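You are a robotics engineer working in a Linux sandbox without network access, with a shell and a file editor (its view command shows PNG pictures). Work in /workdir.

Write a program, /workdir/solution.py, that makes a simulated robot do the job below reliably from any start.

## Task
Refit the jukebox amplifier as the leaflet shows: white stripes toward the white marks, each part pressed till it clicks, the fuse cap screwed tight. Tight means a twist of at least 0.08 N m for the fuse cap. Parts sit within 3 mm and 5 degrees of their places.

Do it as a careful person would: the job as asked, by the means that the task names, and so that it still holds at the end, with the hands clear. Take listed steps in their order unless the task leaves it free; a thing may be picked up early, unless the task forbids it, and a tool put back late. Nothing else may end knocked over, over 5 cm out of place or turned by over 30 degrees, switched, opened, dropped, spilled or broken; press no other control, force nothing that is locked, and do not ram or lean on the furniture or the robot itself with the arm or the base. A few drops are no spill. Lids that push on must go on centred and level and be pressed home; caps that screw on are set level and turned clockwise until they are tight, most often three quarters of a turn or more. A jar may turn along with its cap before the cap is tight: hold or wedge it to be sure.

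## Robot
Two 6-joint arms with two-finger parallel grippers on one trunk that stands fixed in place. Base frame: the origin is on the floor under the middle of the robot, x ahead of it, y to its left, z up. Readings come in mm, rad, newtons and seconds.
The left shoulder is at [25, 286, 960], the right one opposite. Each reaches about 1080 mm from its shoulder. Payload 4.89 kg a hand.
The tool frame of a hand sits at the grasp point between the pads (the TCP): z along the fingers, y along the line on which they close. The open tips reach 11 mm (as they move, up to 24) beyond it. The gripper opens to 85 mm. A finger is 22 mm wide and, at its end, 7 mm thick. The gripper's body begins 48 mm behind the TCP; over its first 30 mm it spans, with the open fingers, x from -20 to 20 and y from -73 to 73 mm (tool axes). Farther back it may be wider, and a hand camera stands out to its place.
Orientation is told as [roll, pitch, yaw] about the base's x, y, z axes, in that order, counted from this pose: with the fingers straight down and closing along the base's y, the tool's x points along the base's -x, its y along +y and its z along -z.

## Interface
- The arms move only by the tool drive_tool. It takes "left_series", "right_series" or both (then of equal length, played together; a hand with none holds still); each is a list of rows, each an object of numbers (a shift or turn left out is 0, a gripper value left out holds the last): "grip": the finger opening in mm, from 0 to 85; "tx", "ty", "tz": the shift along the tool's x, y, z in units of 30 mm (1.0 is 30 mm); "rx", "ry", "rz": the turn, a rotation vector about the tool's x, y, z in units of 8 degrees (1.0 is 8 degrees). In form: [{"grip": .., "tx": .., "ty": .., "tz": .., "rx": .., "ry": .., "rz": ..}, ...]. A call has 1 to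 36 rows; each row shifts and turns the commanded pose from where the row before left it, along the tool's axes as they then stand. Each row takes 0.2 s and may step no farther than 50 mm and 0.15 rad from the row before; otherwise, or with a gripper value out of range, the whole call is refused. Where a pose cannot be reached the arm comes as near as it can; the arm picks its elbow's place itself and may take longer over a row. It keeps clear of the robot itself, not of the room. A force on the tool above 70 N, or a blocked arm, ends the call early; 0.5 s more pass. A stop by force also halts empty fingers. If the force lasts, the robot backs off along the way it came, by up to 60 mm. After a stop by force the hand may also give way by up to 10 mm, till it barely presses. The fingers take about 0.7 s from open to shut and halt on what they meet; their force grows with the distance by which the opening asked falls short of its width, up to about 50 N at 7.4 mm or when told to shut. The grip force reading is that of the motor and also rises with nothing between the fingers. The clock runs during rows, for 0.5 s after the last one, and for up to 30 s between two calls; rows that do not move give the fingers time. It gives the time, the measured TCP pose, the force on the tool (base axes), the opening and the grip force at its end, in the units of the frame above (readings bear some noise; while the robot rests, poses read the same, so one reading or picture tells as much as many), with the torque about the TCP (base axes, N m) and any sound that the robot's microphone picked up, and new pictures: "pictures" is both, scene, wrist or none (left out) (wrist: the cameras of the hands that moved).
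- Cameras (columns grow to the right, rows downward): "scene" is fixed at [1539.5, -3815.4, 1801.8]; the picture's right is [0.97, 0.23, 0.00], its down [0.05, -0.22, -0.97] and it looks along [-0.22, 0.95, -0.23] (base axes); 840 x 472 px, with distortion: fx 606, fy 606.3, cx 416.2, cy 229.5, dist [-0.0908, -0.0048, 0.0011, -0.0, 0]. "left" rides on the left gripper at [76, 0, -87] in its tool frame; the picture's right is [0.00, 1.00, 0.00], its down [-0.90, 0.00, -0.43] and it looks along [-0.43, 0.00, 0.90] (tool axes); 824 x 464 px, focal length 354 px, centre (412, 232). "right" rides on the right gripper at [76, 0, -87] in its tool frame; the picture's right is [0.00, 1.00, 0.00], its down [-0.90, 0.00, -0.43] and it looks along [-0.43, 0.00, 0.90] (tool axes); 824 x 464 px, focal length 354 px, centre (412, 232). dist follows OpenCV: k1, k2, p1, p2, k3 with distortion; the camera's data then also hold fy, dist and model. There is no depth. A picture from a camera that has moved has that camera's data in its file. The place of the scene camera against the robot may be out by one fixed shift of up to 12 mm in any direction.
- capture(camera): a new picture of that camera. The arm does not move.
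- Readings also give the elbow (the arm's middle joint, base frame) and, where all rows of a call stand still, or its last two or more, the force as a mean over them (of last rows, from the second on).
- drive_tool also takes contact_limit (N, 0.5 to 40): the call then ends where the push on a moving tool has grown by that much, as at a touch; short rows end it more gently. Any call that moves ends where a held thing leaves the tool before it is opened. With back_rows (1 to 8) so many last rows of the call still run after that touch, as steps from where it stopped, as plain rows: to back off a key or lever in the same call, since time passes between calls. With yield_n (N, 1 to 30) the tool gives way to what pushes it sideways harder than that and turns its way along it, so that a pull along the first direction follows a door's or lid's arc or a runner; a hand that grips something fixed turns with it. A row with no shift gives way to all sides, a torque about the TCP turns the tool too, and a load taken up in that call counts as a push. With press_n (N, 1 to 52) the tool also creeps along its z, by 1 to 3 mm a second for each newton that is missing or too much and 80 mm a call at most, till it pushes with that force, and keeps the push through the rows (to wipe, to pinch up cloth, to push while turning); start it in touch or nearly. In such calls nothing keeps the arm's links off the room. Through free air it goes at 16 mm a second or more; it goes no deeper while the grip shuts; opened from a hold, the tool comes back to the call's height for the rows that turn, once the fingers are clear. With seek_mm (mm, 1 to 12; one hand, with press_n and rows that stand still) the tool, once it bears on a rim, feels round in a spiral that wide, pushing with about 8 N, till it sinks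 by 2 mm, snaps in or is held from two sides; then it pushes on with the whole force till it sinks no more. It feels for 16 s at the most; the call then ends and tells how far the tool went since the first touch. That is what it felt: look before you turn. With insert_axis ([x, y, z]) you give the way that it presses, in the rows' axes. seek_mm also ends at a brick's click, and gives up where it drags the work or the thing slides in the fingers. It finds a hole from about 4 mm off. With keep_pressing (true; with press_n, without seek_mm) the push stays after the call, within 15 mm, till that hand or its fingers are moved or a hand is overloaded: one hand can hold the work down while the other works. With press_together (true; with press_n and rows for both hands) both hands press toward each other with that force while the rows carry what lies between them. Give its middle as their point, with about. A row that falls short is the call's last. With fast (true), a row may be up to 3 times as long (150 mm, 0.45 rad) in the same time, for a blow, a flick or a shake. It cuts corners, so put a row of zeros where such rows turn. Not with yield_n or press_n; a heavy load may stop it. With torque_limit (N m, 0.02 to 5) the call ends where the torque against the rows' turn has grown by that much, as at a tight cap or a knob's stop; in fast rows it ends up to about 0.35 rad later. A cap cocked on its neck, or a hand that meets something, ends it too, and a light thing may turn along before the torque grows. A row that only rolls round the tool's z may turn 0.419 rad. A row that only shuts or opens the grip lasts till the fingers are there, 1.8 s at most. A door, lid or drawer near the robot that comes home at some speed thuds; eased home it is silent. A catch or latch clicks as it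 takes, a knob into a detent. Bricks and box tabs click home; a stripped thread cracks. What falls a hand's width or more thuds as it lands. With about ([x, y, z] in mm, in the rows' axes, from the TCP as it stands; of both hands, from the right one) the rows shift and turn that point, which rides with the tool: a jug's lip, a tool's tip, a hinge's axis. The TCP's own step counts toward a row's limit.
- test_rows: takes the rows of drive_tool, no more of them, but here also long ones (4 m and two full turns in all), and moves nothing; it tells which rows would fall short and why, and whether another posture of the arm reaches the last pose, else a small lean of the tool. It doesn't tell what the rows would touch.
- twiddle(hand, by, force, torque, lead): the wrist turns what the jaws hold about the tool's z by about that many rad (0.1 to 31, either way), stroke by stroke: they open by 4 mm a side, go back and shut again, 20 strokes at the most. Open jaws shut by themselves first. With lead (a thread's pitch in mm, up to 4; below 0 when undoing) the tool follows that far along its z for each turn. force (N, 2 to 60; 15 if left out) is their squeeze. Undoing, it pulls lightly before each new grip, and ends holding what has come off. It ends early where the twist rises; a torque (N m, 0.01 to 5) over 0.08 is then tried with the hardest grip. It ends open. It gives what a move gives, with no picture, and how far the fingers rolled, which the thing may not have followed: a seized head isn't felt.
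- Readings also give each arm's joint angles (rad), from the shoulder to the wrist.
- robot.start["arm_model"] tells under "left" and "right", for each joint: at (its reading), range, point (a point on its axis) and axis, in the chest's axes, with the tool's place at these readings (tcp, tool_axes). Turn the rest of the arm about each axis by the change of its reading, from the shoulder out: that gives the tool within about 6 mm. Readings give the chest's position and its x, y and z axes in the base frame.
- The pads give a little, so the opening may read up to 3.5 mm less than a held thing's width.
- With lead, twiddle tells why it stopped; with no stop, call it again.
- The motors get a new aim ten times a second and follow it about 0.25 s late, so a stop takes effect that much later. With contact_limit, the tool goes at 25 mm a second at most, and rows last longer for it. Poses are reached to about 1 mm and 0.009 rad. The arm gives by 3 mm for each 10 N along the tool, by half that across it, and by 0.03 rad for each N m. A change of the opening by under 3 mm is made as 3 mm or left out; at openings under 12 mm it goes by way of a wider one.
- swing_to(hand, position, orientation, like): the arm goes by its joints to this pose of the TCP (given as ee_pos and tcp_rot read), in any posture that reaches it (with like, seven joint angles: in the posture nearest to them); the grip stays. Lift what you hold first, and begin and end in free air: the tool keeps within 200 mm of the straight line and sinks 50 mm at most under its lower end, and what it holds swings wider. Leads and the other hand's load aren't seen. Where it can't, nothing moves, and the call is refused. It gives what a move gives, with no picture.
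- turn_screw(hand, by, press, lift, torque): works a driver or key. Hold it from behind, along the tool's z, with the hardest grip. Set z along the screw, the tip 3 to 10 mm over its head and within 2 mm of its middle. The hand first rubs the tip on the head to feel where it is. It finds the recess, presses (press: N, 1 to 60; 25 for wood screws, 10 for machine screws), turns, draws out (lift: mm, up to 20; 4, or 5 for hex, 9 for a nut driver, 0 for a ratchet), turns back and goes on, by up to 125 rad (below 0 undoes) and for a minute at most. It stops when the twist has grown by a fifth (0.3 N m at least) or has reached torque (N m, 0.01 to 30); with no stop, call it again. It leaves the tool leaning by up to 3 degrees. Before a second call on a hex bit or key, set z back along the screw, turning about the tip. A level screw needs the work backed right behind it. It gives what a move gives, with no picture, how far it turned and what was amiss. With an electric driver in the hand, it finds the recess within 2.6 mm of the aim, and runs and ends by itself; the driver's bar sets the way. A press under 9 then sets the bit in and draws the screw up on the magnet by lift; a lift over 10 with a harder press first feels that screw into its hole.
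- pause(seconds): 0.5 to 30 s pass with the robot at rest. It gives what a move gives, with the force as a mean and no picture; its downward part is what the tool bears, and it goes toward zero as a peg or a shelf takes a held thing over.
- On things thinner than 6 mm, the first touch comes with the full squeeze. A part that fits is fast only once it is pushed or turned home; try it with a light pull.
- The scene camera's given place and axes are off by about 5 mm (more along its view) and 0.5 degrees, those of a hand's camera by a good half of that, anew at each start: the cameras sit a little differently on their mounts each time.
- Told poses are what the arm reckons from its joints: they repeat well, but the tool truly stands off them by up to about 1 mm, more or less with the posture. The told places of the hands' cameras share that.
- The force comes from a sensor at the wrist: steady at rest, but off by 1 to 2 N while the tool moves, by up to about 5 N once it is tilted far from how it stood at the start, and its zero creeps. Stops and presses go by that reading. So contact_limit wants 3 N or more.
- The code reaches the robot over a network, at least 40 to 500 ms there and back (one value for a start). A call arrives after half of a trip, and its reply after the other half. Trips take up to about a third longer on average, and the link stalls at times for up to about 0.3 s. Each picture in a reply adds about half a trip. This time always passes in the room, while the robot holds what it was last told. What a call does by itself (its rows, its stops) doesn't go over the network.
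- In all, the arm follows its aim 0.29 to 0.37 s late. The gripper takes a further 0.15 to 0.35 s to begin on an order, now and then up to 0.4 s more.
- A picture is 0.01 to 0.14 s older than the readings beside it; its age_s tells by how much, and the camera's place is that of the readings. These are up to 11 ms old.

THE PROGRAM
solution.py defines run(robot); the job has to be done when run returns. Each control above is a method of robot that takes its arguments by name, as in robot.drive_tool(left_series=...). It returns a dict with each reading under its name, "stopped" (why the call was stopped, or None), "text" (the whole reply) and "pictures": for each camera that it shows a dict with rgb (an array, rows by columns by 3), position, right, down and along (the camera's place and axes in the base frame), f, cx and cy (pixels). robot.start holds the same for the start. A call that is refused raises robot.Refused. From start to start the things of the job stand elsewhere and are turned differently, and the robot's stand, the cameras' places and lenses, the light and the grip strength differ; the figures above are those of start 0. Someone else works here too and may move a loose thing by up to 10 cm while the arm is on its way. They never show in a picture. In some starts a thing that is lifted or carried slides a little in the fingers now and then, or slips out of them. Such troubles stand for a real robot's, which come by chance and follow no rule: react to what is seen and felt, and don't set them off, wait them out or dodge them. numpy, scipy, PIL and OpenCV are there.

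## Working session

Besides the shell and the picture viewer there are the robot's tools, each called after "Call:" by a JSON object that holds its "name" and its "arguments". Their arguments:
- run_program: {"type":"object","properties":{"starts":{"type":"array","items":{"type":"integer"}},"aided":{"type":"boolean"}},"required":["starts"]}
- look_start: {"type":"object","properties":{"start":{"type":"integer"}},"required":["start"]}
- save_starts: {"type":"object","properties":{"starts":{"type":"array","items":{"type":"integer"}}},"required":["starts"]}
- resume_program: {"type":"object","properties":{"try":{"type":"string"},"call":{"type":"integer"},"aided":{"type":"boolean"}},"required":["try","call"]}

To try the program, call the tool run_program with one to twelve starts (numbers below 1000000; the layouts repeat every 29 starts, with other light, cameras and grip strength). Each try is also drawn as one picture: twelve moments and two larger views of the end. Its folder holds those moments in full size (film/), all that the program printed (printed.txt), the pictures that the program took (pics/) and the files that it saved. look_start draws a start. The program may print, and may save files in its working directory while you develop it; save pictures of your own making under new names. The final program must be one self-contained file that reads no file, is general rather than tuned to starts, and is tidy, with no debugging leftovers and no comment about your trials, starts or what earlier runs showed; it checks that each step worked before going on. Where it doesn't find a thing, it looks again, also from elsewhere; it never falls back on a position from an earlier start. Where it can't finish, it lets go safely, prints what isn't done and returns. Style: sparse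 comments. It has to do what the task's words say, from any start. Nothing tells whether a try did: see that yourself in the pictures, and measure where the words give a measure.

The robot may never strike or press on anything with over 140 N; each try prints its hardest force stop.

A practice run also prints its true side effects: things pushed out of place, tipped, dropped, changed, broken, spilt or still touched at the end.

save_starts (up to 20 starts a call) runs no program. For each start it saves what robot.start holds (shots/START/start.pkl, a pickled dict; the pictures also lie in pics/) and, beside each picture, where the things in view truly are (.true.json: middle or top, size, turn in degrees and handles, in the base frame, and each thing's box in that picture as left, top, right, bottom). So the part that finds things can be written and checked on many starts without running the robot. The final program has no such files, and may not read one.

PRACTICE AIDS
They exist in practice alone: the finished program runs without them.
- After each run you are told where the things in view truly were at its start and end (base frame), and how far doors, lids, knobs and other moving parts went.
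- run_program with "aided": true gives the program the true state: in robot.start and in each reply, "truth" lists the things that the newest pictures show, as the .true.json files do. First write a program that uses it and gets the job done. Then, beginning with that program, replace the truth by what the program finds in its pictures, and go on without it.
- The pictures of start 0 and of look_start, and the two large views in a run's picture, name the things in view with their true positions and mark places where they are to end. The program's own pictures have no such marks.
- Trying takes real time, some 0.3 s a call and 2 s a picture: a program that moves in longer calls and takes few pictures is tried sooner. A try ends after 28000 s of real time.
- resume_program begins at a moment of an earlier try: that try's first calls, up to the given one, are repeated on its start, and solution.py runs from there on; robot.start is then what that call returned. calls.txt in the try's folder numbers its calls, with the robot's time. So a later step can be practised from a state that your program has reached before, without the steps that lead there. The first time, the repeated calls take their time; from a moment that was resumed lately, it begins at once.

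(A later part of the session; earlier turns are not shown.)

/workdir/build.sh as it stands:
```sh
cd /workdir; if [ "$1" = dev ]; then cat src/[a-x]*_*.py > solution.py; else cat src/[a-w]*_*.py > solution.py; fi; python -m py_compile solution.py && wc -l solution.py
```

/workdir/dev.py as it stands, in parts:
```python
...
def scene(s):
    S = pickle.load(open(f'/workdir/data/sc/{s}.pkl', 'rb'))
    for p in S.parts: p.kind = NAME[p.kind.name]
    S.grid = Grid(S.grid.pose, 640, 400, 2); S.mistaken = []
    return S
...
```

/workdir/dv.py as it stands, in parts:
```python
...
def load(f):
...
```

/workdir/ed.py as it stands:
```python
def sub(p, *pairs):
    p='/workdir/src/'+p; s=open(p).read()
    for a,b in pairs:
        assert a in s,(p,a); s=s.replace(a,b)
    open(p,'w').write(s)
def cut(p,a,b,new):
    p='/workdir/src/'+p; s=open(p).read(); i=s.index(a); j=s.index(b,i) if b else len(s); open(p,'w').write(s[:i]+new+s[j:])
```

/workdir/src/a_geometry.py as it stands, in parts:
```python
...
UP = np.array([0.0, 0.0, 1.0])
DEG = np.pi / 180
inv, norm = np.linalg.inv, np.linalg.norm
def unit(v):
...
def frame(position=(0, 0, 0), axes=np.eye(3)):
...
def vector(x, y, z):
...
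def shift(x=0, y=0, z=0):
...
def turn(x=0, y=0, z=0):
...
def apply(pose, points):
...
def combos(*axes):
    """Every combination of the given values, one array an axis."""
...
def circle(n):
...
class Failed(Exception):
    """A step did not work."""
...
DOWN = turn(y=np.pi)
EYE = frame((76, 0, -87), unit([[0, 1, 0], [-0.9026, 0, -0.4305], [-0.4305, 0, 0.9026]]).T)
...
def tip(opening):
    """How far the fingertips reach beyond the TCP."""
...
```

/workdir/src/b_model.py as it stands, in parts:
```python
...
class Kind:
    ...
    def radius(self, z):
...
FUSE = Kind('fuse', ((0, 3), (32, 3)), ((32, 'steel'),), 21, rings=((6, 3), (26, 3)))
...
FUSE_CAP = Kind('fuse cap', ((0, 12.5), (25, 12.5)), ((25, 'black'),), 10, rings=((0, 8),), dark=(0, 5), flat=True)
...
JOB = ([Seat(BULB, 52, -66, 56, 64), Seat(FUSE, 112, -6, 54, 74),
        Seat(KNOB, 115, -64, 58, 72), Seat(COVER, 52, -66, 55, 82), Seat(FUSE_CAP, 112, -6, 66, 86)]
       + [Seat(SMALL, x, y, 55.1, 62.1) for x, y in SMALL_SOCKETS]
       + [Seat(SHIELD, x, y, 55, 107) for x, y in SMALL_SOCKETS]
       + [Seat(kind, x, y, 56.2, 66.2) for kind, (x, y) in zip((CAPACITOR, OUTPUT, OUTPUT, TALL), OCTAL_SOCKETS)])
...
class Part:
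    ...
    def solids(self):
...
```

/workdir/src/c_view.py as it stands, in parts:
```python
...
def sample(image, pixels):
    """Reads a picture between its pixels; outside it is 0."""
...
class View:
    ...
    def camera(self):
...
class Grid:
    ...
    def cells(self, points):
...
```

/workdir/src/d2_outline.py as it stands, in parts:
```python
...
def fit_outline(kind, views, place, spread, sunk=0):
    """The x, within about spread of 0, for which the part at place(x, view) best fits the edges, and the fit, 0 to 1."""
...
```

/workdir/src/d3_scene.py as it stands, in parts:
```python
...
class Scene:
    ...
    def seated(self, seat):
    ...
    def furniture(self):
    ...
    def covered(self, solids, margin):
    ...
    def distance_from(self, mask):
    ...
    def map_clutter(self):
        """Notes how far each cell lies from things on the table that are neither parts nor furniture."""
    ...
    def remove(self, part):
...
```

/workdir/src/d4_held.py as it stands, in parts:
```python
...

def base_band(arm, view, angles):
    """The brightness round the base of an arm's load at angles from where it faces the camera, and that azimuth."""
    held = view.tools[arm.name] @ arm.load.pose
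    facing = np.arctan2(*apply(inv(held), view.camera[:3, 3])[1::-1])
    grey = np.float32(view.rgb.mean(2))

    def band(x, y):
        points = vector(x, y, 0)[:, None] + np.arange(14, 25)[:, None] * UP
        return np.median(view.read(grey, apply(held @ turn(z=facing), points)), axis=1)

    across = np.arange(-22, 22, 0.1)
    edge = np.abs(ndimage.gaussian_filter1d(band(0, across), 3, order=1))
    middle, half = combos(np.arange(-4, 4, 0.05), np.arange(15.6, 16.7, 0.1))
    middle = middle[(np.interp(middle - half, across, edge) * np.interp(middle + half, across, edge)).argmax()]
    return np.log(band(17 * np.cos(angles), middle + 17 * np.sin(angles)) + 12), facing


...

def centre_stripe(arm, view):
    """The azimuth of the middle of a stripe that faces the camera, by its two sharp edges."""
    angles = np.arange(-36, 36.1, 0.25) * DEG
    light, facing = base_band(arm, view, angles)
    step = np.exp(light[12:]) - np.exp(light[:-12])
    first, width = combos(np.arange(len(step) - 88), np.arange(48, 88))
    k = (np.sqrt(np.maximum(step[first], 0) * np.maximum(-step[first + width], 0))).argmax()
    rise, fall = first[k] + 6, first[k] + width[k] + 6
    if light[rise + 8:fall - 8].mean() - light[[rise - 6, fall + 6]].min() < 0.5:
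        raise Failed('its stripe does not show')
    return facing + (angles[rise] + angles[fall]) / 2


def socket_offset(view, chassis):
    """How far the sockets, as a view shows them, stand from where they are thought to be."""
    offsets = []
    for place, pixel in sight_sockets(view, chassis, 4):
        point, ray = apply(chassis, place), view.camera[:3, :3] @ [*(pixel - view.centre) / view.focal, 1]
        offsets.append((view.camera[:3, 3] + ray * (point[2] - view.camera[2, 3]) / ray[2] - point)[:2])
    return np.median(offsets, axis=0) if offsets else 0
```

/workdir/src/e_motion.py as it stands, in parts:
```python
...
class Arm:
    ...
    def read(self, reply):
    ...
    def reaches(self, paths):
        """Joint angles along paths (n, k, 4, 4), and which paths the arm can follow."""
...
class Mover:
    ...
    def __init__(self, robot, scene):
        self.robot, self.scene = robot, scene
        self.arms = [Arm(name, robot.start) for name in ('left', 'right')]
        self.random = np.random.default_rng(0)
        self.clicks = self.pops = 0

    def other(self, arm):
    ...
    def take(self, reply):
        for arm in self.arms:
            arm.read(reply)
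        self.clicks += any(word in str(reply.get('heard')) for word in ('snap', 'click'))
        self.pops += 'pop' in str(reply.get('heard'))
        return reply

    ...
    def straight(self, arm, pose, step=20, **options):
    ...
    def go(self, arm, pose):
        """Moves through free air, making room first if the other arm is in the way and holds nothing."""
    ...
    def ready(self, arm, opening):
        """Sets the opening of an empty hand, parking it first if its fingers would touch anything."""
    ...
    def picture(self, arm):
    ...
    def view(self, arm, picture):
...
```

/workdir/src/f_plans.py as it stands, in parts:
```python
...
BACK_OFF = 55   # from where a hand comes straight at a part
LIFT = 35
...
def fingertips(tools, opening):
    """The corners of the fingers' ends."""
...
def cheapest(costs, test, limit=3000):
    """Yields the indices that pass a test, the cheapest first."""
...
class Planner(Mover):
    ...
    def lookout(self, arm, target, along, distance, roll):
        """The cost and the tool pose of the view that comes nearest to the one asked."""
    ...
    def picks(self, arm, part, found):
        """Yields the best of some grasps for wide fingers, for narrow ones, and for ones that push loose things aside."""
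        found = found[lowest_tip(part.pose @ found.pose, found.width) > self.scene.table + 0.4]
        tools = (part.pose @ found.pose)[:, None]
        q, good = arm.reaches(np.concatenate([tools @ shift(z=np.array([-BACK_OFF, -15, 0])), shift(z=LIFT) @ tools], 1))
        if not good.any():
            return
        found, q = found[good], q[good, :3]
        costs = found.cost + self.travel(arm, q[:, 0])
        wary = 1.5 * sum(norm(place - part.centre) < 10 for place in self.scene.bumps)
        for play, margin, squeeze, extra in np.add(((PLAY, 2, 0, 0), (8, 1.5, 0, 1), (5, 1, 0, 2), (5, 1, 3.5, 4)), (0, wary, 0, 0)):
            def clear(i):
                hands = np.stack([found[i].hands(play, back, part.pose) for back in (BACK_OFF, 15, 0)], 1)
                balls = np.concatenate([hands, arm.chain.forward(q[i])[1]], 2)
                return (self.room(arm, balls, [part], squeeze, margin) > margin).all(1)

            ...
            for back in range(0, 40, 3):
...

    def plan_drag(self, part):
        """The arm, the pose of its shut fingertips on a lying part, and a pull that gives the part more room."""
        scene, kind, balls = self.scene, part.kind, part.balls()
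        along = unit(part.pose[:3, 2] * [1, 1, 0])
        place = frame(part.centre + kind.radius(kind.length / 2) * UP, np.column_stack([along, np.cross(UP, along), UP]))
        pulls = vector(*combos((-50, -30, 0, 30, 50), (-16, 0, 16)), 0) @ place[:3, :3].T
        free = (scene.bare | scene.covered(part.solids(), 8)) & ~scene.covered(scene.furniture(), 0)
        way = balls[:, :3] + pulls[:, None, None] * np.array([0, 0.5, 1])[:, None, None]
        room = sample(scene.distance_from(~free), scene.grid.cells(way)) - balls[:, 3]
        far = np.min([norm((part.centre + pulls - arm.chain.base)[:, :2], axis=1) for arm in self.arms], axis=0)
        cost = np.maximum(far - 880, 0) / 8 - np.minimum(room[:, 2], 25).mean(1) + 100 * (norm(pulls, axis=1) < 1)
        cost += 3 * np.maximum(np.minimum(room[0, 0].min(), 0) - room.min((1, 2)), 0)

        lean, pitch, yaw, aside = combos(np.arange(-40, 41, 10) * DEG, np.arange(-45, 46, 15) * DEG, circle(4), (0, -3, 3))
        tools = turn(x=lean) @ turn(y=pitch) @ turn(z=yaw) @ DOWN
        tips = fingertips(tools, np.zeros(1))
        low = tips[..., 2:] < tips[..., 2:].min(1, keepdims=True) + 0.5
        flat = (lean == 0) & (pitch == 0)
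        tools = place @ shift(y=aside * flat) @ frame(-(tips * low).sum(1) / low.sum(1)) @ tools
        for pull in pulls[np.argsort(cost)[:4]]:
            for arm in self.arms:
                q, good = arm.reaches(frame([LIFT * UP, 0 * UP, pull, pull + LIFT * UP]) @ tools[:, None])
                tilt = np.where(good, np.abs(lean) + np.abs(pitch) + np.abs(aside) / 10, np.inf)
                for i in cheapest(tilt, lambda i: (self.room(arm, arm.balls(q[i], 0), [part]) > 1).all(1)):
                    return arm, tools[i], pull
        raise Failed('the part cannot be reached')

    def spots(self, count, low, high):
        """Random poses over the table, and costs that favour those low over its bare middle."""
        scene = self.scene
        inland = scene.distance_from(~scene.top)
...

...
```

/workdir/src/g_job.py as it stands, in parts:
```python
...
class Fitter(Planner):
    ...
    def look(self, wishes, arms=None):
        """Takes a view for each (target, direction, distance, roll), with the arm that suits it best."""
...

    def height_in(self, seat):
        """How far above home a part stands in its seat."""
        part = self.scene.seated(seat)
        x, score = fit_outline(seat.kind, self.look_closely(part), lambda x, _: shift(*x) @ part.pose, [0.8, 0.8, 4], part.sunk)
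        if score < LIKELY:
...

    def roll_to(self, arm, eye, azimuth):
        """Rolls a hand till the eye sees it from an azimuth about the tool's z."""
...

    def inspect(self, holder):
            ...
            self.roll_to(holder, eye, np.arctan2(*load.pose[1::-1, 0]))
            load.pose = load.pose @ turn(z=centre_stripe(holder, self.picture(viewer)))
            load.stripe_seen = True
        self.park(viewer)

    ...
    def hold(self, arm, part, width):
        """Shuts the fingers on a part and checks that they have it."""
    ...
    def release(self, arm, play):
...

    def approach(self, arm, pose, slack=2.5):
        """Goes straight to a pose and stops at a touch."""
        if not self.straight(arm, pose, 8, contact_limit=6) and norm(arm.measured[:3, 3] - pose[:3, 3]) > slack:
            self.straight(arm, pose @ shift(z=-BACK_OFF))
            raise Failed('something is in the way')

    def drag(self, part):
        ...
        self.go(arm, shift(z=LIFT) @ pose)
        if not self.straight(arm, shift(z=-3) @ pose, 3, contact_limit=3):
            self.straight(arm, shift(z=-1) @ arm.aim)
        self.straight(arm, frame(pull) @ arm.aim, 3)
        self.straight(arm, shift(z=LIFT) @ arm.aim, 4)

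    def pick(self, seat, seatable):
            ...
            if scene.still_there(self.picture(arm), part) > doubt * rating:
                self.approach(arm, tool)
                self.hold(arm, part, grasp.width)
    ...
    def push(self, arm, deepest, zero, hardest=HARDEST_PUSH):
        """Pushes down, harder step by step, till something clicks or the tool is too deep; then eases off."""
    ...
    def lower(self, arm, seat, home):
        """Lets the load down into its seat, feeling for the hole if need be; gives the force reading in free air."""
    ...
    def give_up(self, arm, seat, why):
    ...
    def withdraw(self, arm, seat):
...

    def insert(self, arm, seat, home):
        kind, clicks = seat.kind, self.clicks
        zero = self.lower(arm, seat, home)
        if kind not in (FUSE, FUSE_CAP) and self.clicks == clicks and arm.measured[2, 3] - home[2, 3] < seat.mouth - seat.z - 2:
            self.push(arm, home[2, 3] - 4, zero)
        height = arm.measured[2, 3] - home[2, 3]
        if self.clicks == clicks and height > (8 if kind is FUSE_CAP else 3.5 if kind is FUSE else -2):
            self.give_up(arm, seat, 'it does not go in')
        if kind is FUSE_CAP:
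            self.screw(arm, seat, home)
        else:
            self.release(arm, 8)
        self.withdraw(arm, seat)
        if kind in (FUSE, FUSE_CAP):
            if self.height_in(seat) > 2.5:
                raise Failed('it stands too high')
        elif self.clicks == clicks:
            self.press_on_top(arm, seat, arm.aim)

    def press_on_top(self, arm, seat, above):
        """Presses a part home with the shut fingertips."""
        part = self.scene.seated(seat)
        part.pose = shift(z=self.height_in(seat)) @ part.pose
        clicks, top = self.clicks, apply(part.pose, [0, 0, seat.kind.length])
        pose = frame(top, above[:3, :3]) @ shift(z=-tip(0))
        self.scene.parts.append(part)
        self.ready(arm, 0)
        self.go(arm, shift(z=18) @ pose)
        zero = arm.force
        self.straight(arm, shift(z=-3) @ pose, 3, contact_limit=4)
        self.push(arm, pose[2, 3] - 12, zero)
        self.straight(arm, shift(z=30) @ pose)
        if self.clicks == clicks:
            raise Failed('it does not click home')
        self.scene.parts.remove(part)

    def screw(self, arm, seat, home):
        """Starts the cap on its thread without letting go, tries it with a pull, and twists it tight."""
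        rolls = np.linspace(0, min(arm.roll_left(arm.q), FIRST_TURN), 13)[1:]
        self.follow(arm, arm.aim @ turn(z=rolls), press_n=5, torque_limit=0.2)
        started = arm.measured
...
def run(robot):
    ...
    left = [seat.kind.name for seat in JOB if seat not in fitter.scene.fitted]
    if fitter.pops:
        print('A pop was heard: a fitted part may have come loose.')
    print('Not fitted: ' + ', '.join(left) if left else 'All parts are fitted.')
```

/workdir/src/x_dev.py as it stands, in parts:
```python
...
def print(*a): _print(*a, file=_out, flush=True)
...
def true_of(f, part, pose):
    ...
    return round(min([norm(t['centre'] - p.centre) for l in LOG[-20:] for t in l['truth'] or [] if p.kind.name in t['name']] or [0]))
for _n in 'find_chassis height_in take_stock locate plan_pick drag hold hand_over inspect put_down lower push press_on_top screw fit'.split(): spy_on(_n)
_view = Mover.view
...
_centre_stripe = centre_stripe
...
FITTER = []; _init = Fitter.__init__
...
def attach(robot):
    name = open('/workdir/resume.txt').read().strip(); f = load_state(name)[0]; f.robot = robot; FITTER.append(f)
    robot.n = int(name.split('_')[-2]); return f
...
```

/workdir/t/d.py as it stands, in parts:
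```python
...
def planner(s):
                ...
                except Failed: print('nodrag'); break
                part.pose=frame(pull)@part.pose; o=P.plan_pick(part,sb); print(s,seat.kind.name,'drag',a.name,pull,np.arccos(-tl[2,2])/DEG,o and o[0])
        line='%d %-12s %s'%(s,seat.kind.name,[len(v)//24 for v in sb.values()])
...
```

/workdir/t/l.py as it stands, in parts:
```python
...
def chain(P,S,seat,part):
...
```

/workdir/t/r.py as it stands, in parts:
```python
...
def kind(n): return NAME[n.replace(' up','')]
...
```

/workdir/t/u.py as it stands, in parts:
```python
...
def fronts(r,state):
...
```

View /workdir/view/m.png

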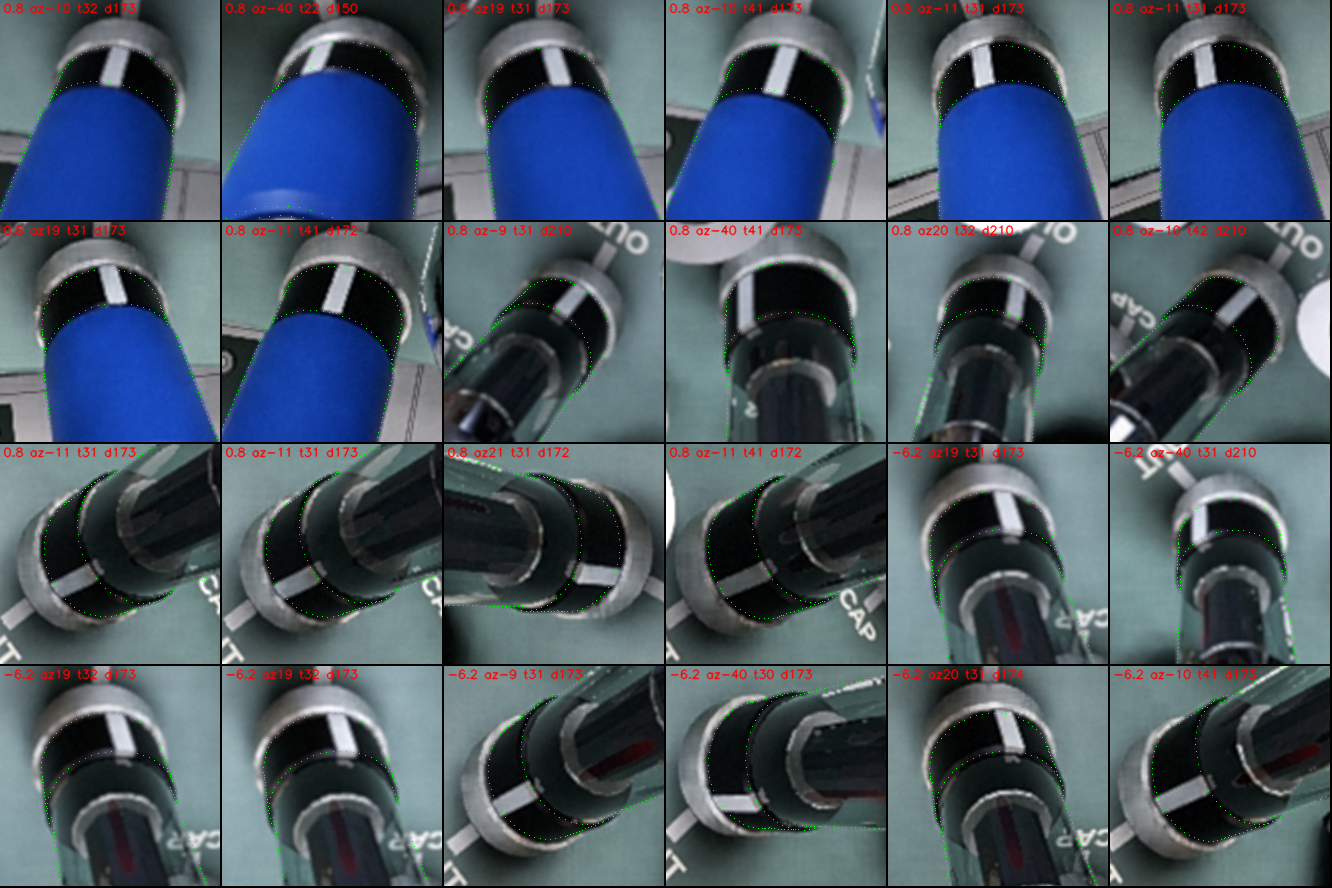

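```bash
cd /workdir && python - <<'E'
from ed import *
cut('d4_held.py','def base_band(arm, view, angles):','def socket_offset(view, chassis):','''def base_band(view, pose, x, y):
    """The brightness of a keyed part's base at places (x, y) in its frame."""
    points = vector(x, y, 0)[:, None] + np.arange(14, 25)[:, None] * UP
    return np.median(view.read(np.float32(view.rgb.mean(2)), apply(pose, points)), axis=1)


def round_base(view, pose, angles):
    return np.log(base_band(view, pose, 16.8 * np.cos(angles), 16.8 * np.sin(angles)) + 12)


def facing_camera(arm, view):
    """The load's frame, turned toward the camera and centred between the edges of its base; and that turn."""
    held = view.tools[arm.name] @ arm.load.pose
    facing = np.arctan2(*apply(inv(held), view.camera[:3, 3])[1::-1])
    held, across = held @ turn(z=facing), np.arange(-22, 22, 0.1)
    edge = np.abs(ndimage.gaussian_filter1d(base_band(view, held, 0, across), 3, order=1))
    middle, half = combos(np.arange(-4, 4, 0.05), np.arange(15.6, 16.7, 0.1))
    middle = middle[(np.interp(middle - half, across, edge) * np.interp(middle + half, across, edge)).argmax()]
    return held @ shift(y=middle), facing


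def find_stripe(arm, views):
    """The azimuth of the load's stripe. Glints stay put from view to view as it rolls, and the stripe does not."""
    angles = np.arange(-55, 56) * DEG
    poses, facing = zip(*[facing_camera(arm, view) for view in views])
    light = np.array([round_base(view, pose, angles) for view, pose in zip(views, poses)])
    rise = ndimage.uniform_filter1d(light - np.median(light, axis=0), 13) * np.cos(angles)
    k, i = np.unravel_index(rise.argmax(), rise.shape)
    return facing[k] + angles[i]


def centre_stripe(view, pose):
    """The azimuth of the middle of a stripe that lies near the x of a pose, by its two sharp edges."""
    angles = np.arange(-36, 36.1, 0.25) * DEG
    light = round_base(view, pose, angles)
    step = np.exp(light[12:]) - np.exp(light[:-12])
    first, width = combos(np.arange(len(step) - 88), np.arange(48, 88))
    k = (np.sqrt(np.maximum(step[first], 0) * np.maximum(-step[first + width], 0))).argmax()
    rise, fall = first[k] + 6, first[k] + width[k] + 6
    if light[rise + 8:fall - 8].mean() - light[[rise - 6, fall + 6]].min() < 0.5:
        raise Failed('its stripe does not show')
    return (angles[rise] + angles[fall]) / 2


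''')
sub('g_job.py',("""            load.pose = load.pose @ turn(z=centre_stripe(holder, self.picture(viewer)))
""","""            view = self.picture(viewer)
            pose, facing = facing_camera(holder, view)
            load.pose = load.pose @ turn(z=facing + centre_stripe(view, pose))
"""))
E
sed -n '/^def socket_offset/,$p' src/d4_held.py | head -4
cat > t/v.py <<'E'
from t.u import *
for v,part,e in fronts('037_start28','runs/034_start28/state_0709_fit.pkl'):
    x,s=fit_outline(part.kind,[v],lambda x,_:shift(*x)@part.pose,[0.8,0.8,0.5])
    eye=apply(inv(part.pose),v.camera[:3,3])-[16,0,19]
    print(part.kind.name[:3],v.hand[0],'az %3.0f'%(np.arctan2(eye[1],eye[0])/DEG),'raw %.1f fit %.1f'%((centre_stripe(v,part.pose)-e)/DEG,(centre_stripe(v,shift(*x)@part.pose)-e)/DEG),x,'%.2f'%s)
E
./py t/v.py
```

```text
def socket_offset(view, chassis):
    """How far the sockets, as a view shows them, stand from where they are thought to be."""
    offsets = []
    for place, pixel in sight_sockets(view, chassis, 4):
cap l az -10 raw -0.8 fit -1.2 [ 0.61  0.19 -0.05] 0.74
cap l az -40 raw -1.7 fit -0.1 [ 0.48  0.32 -0.24] 0.76
cap l az  19 raw 0.8 fit -0.4 [0.41 0.18 0.05] 0.80
cap l az -10 raw -0.1 fit -1.3 [0.62 0.   0.31] 0.69
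cap r az -11 raw -0.6 fit -1.3 [ 0.09 -0.26 -0.23] 0.72
cap r az -11 raw -0.4 fit -0.8 [ 0.15 -0.   -0.37] 0.73
cap r az  19 raw -1.1 fit -0.9 [0.   0.14 0.36] 0.67
cap r az -11 raw -1.3 fit -1.3 [-0.39 -0.22 -0.13] 0.65
out l az  -9 raw 1.3 fit -0.4 [ 0.66 -0.26  0.07] 0.64
out l az -40 raw 0.1 fit 1.4 [0.77 0.25 0.25] 0.69
out l az  20 raw -0.3 fit 1.1 [-0.02  0.54  0.17] 0.67
out l az -10 raw 0.4 fit -1.8 [ 0.71 -0.3   0.19] 0.74
out r az -11 raw -1.1 fit -1.7 [-0.58 -0.48 -0.18] 0.65
out r az -11 raw 0.2 fit -1.1 [-0.18 -0.52 -0.22] 0.60
out r az  21 raw -0.2 fit -0.7 [-0.21 -0.63  0.15] 0.66
out r az -11 raw 0.7 fit -1.3 [-0.41 -0.89 -0.03] 0.69
out l az  19 raw 0.9 fit 0.7 [0.14 0.2  0.12] 0.64
out l az -40 raw 1.8 fit 1.7 [ 0.81 -0.02  0.24] 0.64
out l az  19 raw 0.7 fit 0.6 [0.32 0.47 0.31] 0.70
out l az  19 raw 1.2 fit 0.8 [0.48 0.64 0.34] 0.68
out r az  -9 raw 1.1 fit 2.1 [ 0.04  0.28 -0.04] 0.60
out r az -40 raw 1.4 fit -0.1 [-0.24 -0.4  -0.05] 0.68
out r az  20 raw -1.2 fit 0.1 [-0.26  0.21  0.17] 0.63
out r az -10 raw 0.6 fit -0.2 [-0.35 -0.47  0.14] 0.68
```

```bash
cd /workdir && python - <<'E'
from ed import *
sub('d4_held.py',("""    if light[rise + 8:fall - 8].mean() - light[[rise - 6, fall + 6]].min() < 0.5:
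        raise Failed('its stripe does not show')
    return (angles[rise] + angles[fall]) / 2
""","""    shown = light[rise + 8:fall - 8].mean() - light[[rise - 6, fall + 6]].min() > 0.5
    return (angles[rise] + angles[fall]) / 2 if shown else None


def seated_stripe(part, view):
    \"\"\"The same for a part in its socket.\"\"\"
    x, y, z = unit(apply(inv(part.pose), view.camera[:3, 3]) - [16, 0, 19])
    if z > np.cos(15 * DEG) or abs(np.arctan2(y, x)) > 55 * DEG:
        return None
    offset, _ = fit_outline(part.kind, [view], lambda x, _: shift(*x) @ part.pose, [0.6, 0.6, 0.5])
    return centre_stripe(view, shift(*offset) @ part.pose)
"""),
('''near the x of a pose, by its two sharp edges."""''','''near the x of a pose, by its two sharp edges; or None."""'''))
sub('e_motion.py',("        self.clicks = self.pops = 0\n","        self.clicks = 0     # less those that were heard to pop out again\n"),
("""        self.clicks += any(word in str(reply.get('heard')) for word in ('snap', 'click'))
        self.pops += 'pop' in str(reply.get('heard'))
""","""        heard = str(reply.get('heard'))
        self.clicks += heard.count('snap') + heard.count('click') - heard.count('pop')
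"""))
sub('g_job.py',
("""            load.pose = load.pose @ turn(z=facing + centre_stripe(view, pose))
            load.stripe_seen = True
""","""            if (stripe := centre_stripe(view, pose)) is None:
                raise Failed('its stripe does not show')
            load.pose, load.stripe_seen = load.pose @ turn(z=facing + stripe), True
"""),
("""    def roll_to(self, arm, eye, azimuth):""","""    def stripe_error(self, part):
        \"\"\"How far the stripe of a seated part is turned from its mark.\"\"\"
        errors, stripe = [], apply(part.pose, [16, 0, 19])
        for side in (-0.3, 0.3, 0, -0.6, 0.6):
            for view in self.look([(stripe, -0.55 * (part.pose @ turn(z=side))[:3, 0] - UP, 150, None)]):
                errors += [error for error in [seated_stripe(part, view)] if error is not None]
            if len(errors) > 1 and np.sort(np.abs(errors - np.median(errors)))[1] < 2 * DEG:
                break
        return np.median(errors or [0])

    def roll_to(self, arm, eye, azimuth):"""),
("""    def approach(self, arm, pose, slack=2.5):
        \"\"\"Goes straight to a pose and stops at a touch.\"\"\"
        if not self.straight(arm, pose, 8, contact_limit=6) and norm(arm.measured[:3, 3] - pose[:3, 3]) > slack:
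            self.straight(arm, pose @ shift(z=-BACK_OFF))
            raise Failed('something is in the way')
""","""    def approach(self, arm, pose, slack=2.5, grazes=0):
        \"\"\"Goes straight to a pose, and backs off if it is stopped by more than so many touches.\"\"\"
        for _ in range(grazes + 1):
            if self.straight(arm, pose, 8, contact_limit=6) or norm(arm.measured[:3, 3] - pose[:3, 3]) < slack:
                return
        self.scene.bumps.append(pose[:3, 3])
        self.straight(arm, pose @ shift(z=-BACK_OFF))
        raise Failed('something is in the way')
"""),
("""        if not self.straight(arm, shift(z=-3) @ pose, 3, contact_limit=3):
            self.straight(arm, shift(z=-1) @ arm.aim)
        self.straight(arm, frame(pull) @ arm.aim, 3)
""","""        if not self.straight(arm, shift(z=-5) @ pose, 2, contact_limit=3):
            self.straight(arm, shift(z=-1.5) @ arm.aim)
        for leg in pull:
            self.straight(arm, frame(leg) @ arm.aim, 3)
"""),
("self.approach(arm, tool)","self.approach(arm, tool, grazes=1)"),
("""    def height_in(self, seat):
        \"\"\"How far above home a part stands in its seat.\"\"\"
        part = self.scene.seated(seat)
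        x, score = fit_outline(seat.kind, self""","""    def height_of(self, part):
        \"\"\"How far above home a part stands in its seat.\"\"\"
        x, score = fit_outline(part.kind, self"""),
("""    if fitter.pops:
        print('A pop was heard: a fitted part may have come loose.')
""","""    if fitter.clicks < sum(seat.kind not in (FUSE, FUSE_CAP) for seat in fitter.scene.fitted):
        print('A pop was heard: a fitted part may have come loose.')
"""))
cut('g_job.py','    def insert(self, arm, seat, home):','    def screw(self, arm, seat, home):','''    def insert(self, arm, seat, home):
        """Fits the load, lets go of it, and checks that it is home."""
        kind, clicks, part = seat.kind, self.clicks, self.scene.seated(seat)
        zero = self.lower(arm, seat, home)
        if kind not in (FUSE, FUSE_CAP) and self.clicks <= clicks and arm.measured[2, 3] - home[2, 3] < seat.mouth - seat.z - 2:
            self.push(arm, home[2, 3] - 4, zero)
        height = arm.measured[2, 3] - home[2, 3]
        if self.clicks <= clicks and height > (8 if kind is FUSE_CAP else 3.5 if kind is FUSE else -2):
            self.give_up(arm, seat, 'it does not go in')
        if kind is FUSE_CAP:
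            self.screw(arm, seat, home)
        else:
            self.release(arm, 8)
        self.withdraw(arm, seat)
        self.scene.parts.append(part)
        if kind in (FUSE, FUSE_CAP):
            if self.height_of(part) > 2.5:
                raise Failed('it stands too high')
        elif self.clicks <= clicks:
            self.press_on_top(arm, part, home)
        if kind.keyed:
            self.line_up(arm, seat, part, home)
        self.scene.parts.remove(part)

    def press_on_top(self, arm, part, home):
        """Presses a part home with the shut fingertips."""
        clicks, top = self.clicks, apply(part.pose, [0, 0, part.kind.length + self.height_of(part)])
        pose = frame(top, home[:3, :3]) @ shift(z=-tip(0))
        self.ready(arm, 0)
        self.go(arm, shift(z=18) @ pose)
        zero = arm.force
        self.straight(arm, shift(z=-3) @ pose, 3, contact_limit=4)
        self.push(arm, pose[2, 3] - 12, zero)
        self.straight(arm, shift(z=30) @ pose)
        if self.clicks <= clicks:
            raise Failed('it does not click home')

    def line_up(self, arm, seat, part, home):
        """Looks at a seated part's stripe; if it is off its mark, turns the part and presses it home again."""
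        clicks = self.clicks
        for _ in range(3):
            if abs(error := self.stripe_error(part)) < 2.8 * DEG:
                return
            self.ready(arm, arm.held_width + 8)
            self.go(arm, home @ shift(z=-BACK_OFF))
            zero = arm.force
            self.approach(arm, home)
            self.hold(arm, part, arm.held_width)
            self.straight(arm, part.pose @ turn(z=-error) @ inv(part.pose) @ arm.aim)
            self.straight(arm, shift(z=3) @ arm.aim, 2)
            if self.clicks < clicks:
                self.push(arm, home[2, 3] - 4, zero)
            self.release(arm, 8)
            self.withdraw(arm, seat)
            if self.clicks < clicks:
                self.press_on_top(arm, part, home)
        raise Failed('its stripe is off the mark')

''')
sub('f_plans.py',("norm(place - part.centre) < 10 for place in self.scene.bumps","norm(place - part.centre) < 0.5 * part.kind.length + 25 for place in self.scene.bumps"))
cut('f_plans.py','    def plan_drag(self, part):','    def spots(self, count, low, high):','''    def plan_drag(self, part):
        """The arm, the pose of its shut fingertips on a lying part, and pulls along and across it that give it room."""
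        scene, kind, balls = self.scene, part.kind, part.balls()
        along = unit(part.pose[:3, 2] * [1, 1, 0])
        place = frame(part.centre + kind.radius(kind.length / 2) * UP, np.column_stack([along, np.cross(UP, along), UP]))
        ahead, across = combos((-60, -40, -20, 0, 20, 40, 60), (-16, 0, 16))
        pulls = np.stack([np.outer(ahead, along), np.outer(across, place[:3, 1])], 1)
        moves = np.array([[0, 0], [0.5, 0], [1, 0], [1, 0.5]]) @ pulls
        free = (scene.bare | scene.covered(part.solids(), 8)) & ~scene.covered(scene.furniture(), 0)
        room = sample(scene.distance_from(~free), scene.grid.cells(balls[:, :3] + moves[:, :, None])) - balls[:, 3]
        far = np.min([norm((part.centre + moves[:, -1] - arm.chain.base)[:, :2], axis=1) for arm in self.arms], axis=0)
        cost = np.maximum(far - 880, 0) / 8 - np.minimum(room[:, -1], 25).mean(1) + 100 * ~pulls.any((1, 2))
        cost += 3 * np.maximum(np.minimum(room[0, 0].min(), 0) - room.min((1, 2)), 0) + self.random.normal(size=len(cost))

        lean, pitch, yaw, aside = combos(np.arange(-40, 41, 10) * DEG, np.arange(-45, 46, 15) * DEG, circle(4), (0, -2, 2))
        tools = turn(x=lean) @ turn(y=pitch) @ turn(z=yaw) @ DOWN
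        tips = fingertips(tools, np.zeros(1))
        low = tips[..., 2:] < tips[..., 2:].min(1, keepdims=True) + 0.5
        flat = (lean == 0) & (pitch == 0)
        tools = place @ shift(y=aside * flat) @ frame(-(tips * low).sum(1) / low.sum(1)) @ tools
        for pull in pulls[np.argsort(cost)[:5]]:
            way = frame([LIFT * UP, 0 * UP, pull[0] / 2, pull[0], pull.sum(0), pull.sum(0) + LIFT * UP])
            for arm in self.arms:
                q, good = arm.reaches(way @ tools[:, None])
                tilt = np.where(good, np.abs(lean) + np.abs(pitch) + np.abs(aside) / 10, np.inf)
                for i in cheapest(tilt, lambda i: (self.room(arm, arm.balls(q[i], 0), [part]) > 1).all(1)):
                    return arm, tools[i], pull
        raise Failed('the part cannot be reached')

''')
E
sed -i 's/height_in/height_of/g; s/press_on_top screw fit/press_on_top screw stripe_error line_up fit/' src/x_dev.py
python - <<'E'
from ed import *
sub('x_dev.py',("""def centre_stripe(arm, view):
    r = _centre_stripe(arm, view); print('    stripe %.1f' % (r / DEG)); return r""","""def centre_stripe(view, pose):
    r = _centre_stripe(view, pose); print('    stripe', r and round(r / DEG, 1)); return r"""),
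("""        if name == 'height_of': note""","""        if name == 'stripe_error': note = '%.1f ' % (r / DEG) + true_of(self, a[0], self.scene.chassis @ shift(*apply(inv(self.scene.chassis), a[0].pose[:3, 3])))
        if name == 'height_of': note"""),
("f.robot = robot; FITTER.append(f)","f.robot = robot; FITTER.append(f); f.scene.__dict__.setdefault('bumps', [])"))
E
sed -i 's/S.mistaken = \[\]/S.mistaken = []; S.bumps = []/' dev.py
sed -i 's/part.pose=frame(pull)@part.pose/part.pose=frame(pull[0]+pull[1]\/2)@part.pose/; s/a.name,pull,np/a.name,norm(pull,axis=1),np/' t/d.py
cat > t/w.py <<'E'
from t.d import *
for s in range(29):
    P,S=planner(s); out=[]; S.parts=[]; S.map_clutter()
    for k in range(11,15):
        S.fitted=JOB[:k]; part=S.seated(JOB[k]); S.parts=[part]; stripe=apply(part.pose,[16,0,19]); o=''
        for side in (-.3,.3):
            c,pose,arm=min([(*P.lookout(a,stripe,-.55*(part.pose@turn(z=side))[:3,0]-UP,150,None),a) for a in P.arms],key=lambda o:o[0])
            eye=apply(inv(part.pose),(pose@EYE)[:3,3])-[16,0,19]
            o+='%s%3.0f/%2.0f/%3.0f '%(arm.name[0],np.arctan2(eye[1],eye[0])/DEG,np.arccos(unit(eye)[2])/DEG,norm(eye))
        out.append(o)
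    print('%2d'%s,'| '.join(out))
E
time ./py t/w.py
```

```text
 0 l-15/31/172 l 15/31/173 | r-15/31/172 r 15/31/172 | r-15/31/172 r 15/31/172 | l-15/31/210 r 15/31/172 
 1 r-18/31/173 r 12/31/173 | r-18/31/173 r 12/21/173 | r-18/31/173 r 12/31/173 | r-18/31/210 r 12/31/172 
 2 l-16/31/173 l 14/31/173 | r-16/31/173 r 14/31/173 | r-16/31/173 r 14/31/173 | l-16/31/172 r 14/31/173 
 3 l-19/31/173 l 11/31/173 | r-19/31/172 l 11/21/172 | r-19/31/173 r 11/31/173 | l-19/31/172 r 11/31/172 
 4 l-14/31/173 l 16/31/172 | l-14/21/173 l 16/21/173 | l-14/21/172 l 16/21/172 | l-14/31/210 l 16/31/210 
 5 l-20/31/173 l 10/31/172 | l-20/21/172 l 10/31/210 | l-20/21/172 l 10/21/172 | l-20/21/210 l 10/31/210 
 6 l-14/31/173 l 16/31/173 | r-14/31/173 r 16/31/173 | r-14/31/172 r 16/31/173 | l-14/31/210 r 16/31/172 
 7 r-15/31/173 r 15/31/172 | r-15/31/173 r 15/31/173 | r-15/31/172 r 15/31/173 | r-15/31/210 r 15/31/172 
 8 l-11/31/173 l 19/31/173 | r-11/31/173 r 19/31/173 | r-11/31/173 r 19/21/173 | r-11/31/173 r 19/31/173 
 9 r-16/31/172 r 14/31/172 | r-16/31/173 r 14/31/173 | r-16/31/172 r 14/31/173 | l-46/31/150 r 14/31/173 
10 l-11/31/172 r 19/31/172 | r-11/31/172 r 19/31/172 | r-11/31/172 r 19/21/172 | l-11/31/210 r 19/31/173 
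11 r-28/31/150 r 32/31/150 | r  2/31/150 r  2/31/150 | r-28/31/172 r  2/31/173 | l-28/31/173 r 32/21/173 
12 l-14/31/173 l 16/31/173 | r-14/31/172 r 16/31/172 | r-14/31/172 r 16/31/173 | l-14/31/210 r 16/31/172 
13 l-13/31/173 l 17/31/173 | r-13/31/172 r 17/31/172 | r-13/31/173 r 17/21/172 | l-13/31/210 r 17/31/173 
14 l-15/31/172 l 15/31/172 | r-15/31/172 r 15/31/172 | r-15/31/172 r 15/31/172 | l-15/31/172 r 15/31/173 
15 l-13/31/173 l 17/31/172 | l-13/21/172 l 17/21/173 | l-13/21/172 l 17/21/173 | l-13/31/210 l 17/31/210 
16 r-19/31/172 r 11/31/172 | r-19/31/173 r 11/21/173 | r-19/31/172 r 11/31/172 | l-19/31/172 r 11/31/172 
17 l-13/31/172 l 17/31/172 | r-13/31/172 r 17/31/172 | r-13/31/172 r 17/31/172 | l-13/31/210 r 17/31/172 
18 l-16/31/172 l 14/31/172 | r-16/31/173 r 14/31/173 | r-16/31/173 r 14/31/173 | l-16/31/172 r 14/31/173 
19 r-12/31/173 r 18/31/173 | r-12/31/173 r 18/31/173 | r-12/31/172 r 18/21/172 | r-12/31/173 r 18/31/173 
20 r-25/31/150 r  5/31/150 | r-25/31/173 r  5/31/150 | r-25/31/173 r  5/31/173 | l-25/31/173 r  5/31/173 
21 l-12/31/173 l 18/31/173 | r-12/31/173 r 18/31/173 | r-12/31/173 r 18/21/172 | l-12/31/210 r 18/31/173 
22 l-13/31/173 l 17/31/173 | r-13/31/173 r 17/31/173 | r-13/31/172 r 17/31/173 | l-13/31/210 r 17/31/172 
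23 l-11/31/173 l 19/31/173 | r-11/31/173 r 19/31/173 | r-11/31/172 r 19/21/172 | r-11/31/173 r 19/31/173 
24 l-16/31/172 l 14/31/173 | l-16/21/173 l 14/21/173 | l-16/21/172 l 14/21/172 | l-16/31/210 l 14/31/210 
25 l-17/31/172 r 13/31/172 | r-17/31/172 r 13/31/172 | r-17/31/173 r 13/31/173 | l-17/31/172 r 13/31/172 
26 l-12/31/173 l 18/31/173 | r-12/31/172 r 18/31/173 | r-12/31/173 r 18/21/173 | l-12/31/210 r 18/31/173 
27 r-16/31/172 r 14/31/172 | r-16/31/172 r 14/31/172 | r-16/31/172 r 14/31/172 | r-16/31/210 r 14/31/172 
28 l-10/31/173 l 20/31/173 | r-10/31/173 r 20/31/173 | r-10/31/173 r 20/31/173 | r-10/31/173 r 20/31/173 
real	0m20.572s
user	0m19.934s
sys	0m0.475s
```

```bash
cd /workdir && bash build.sh dev && df -h /workdir | tail -1 && du -sh runs
```

```text
2197 solution.py
/dev/vda        252G  6.1G   76G   8% /
3.6G	runs
```

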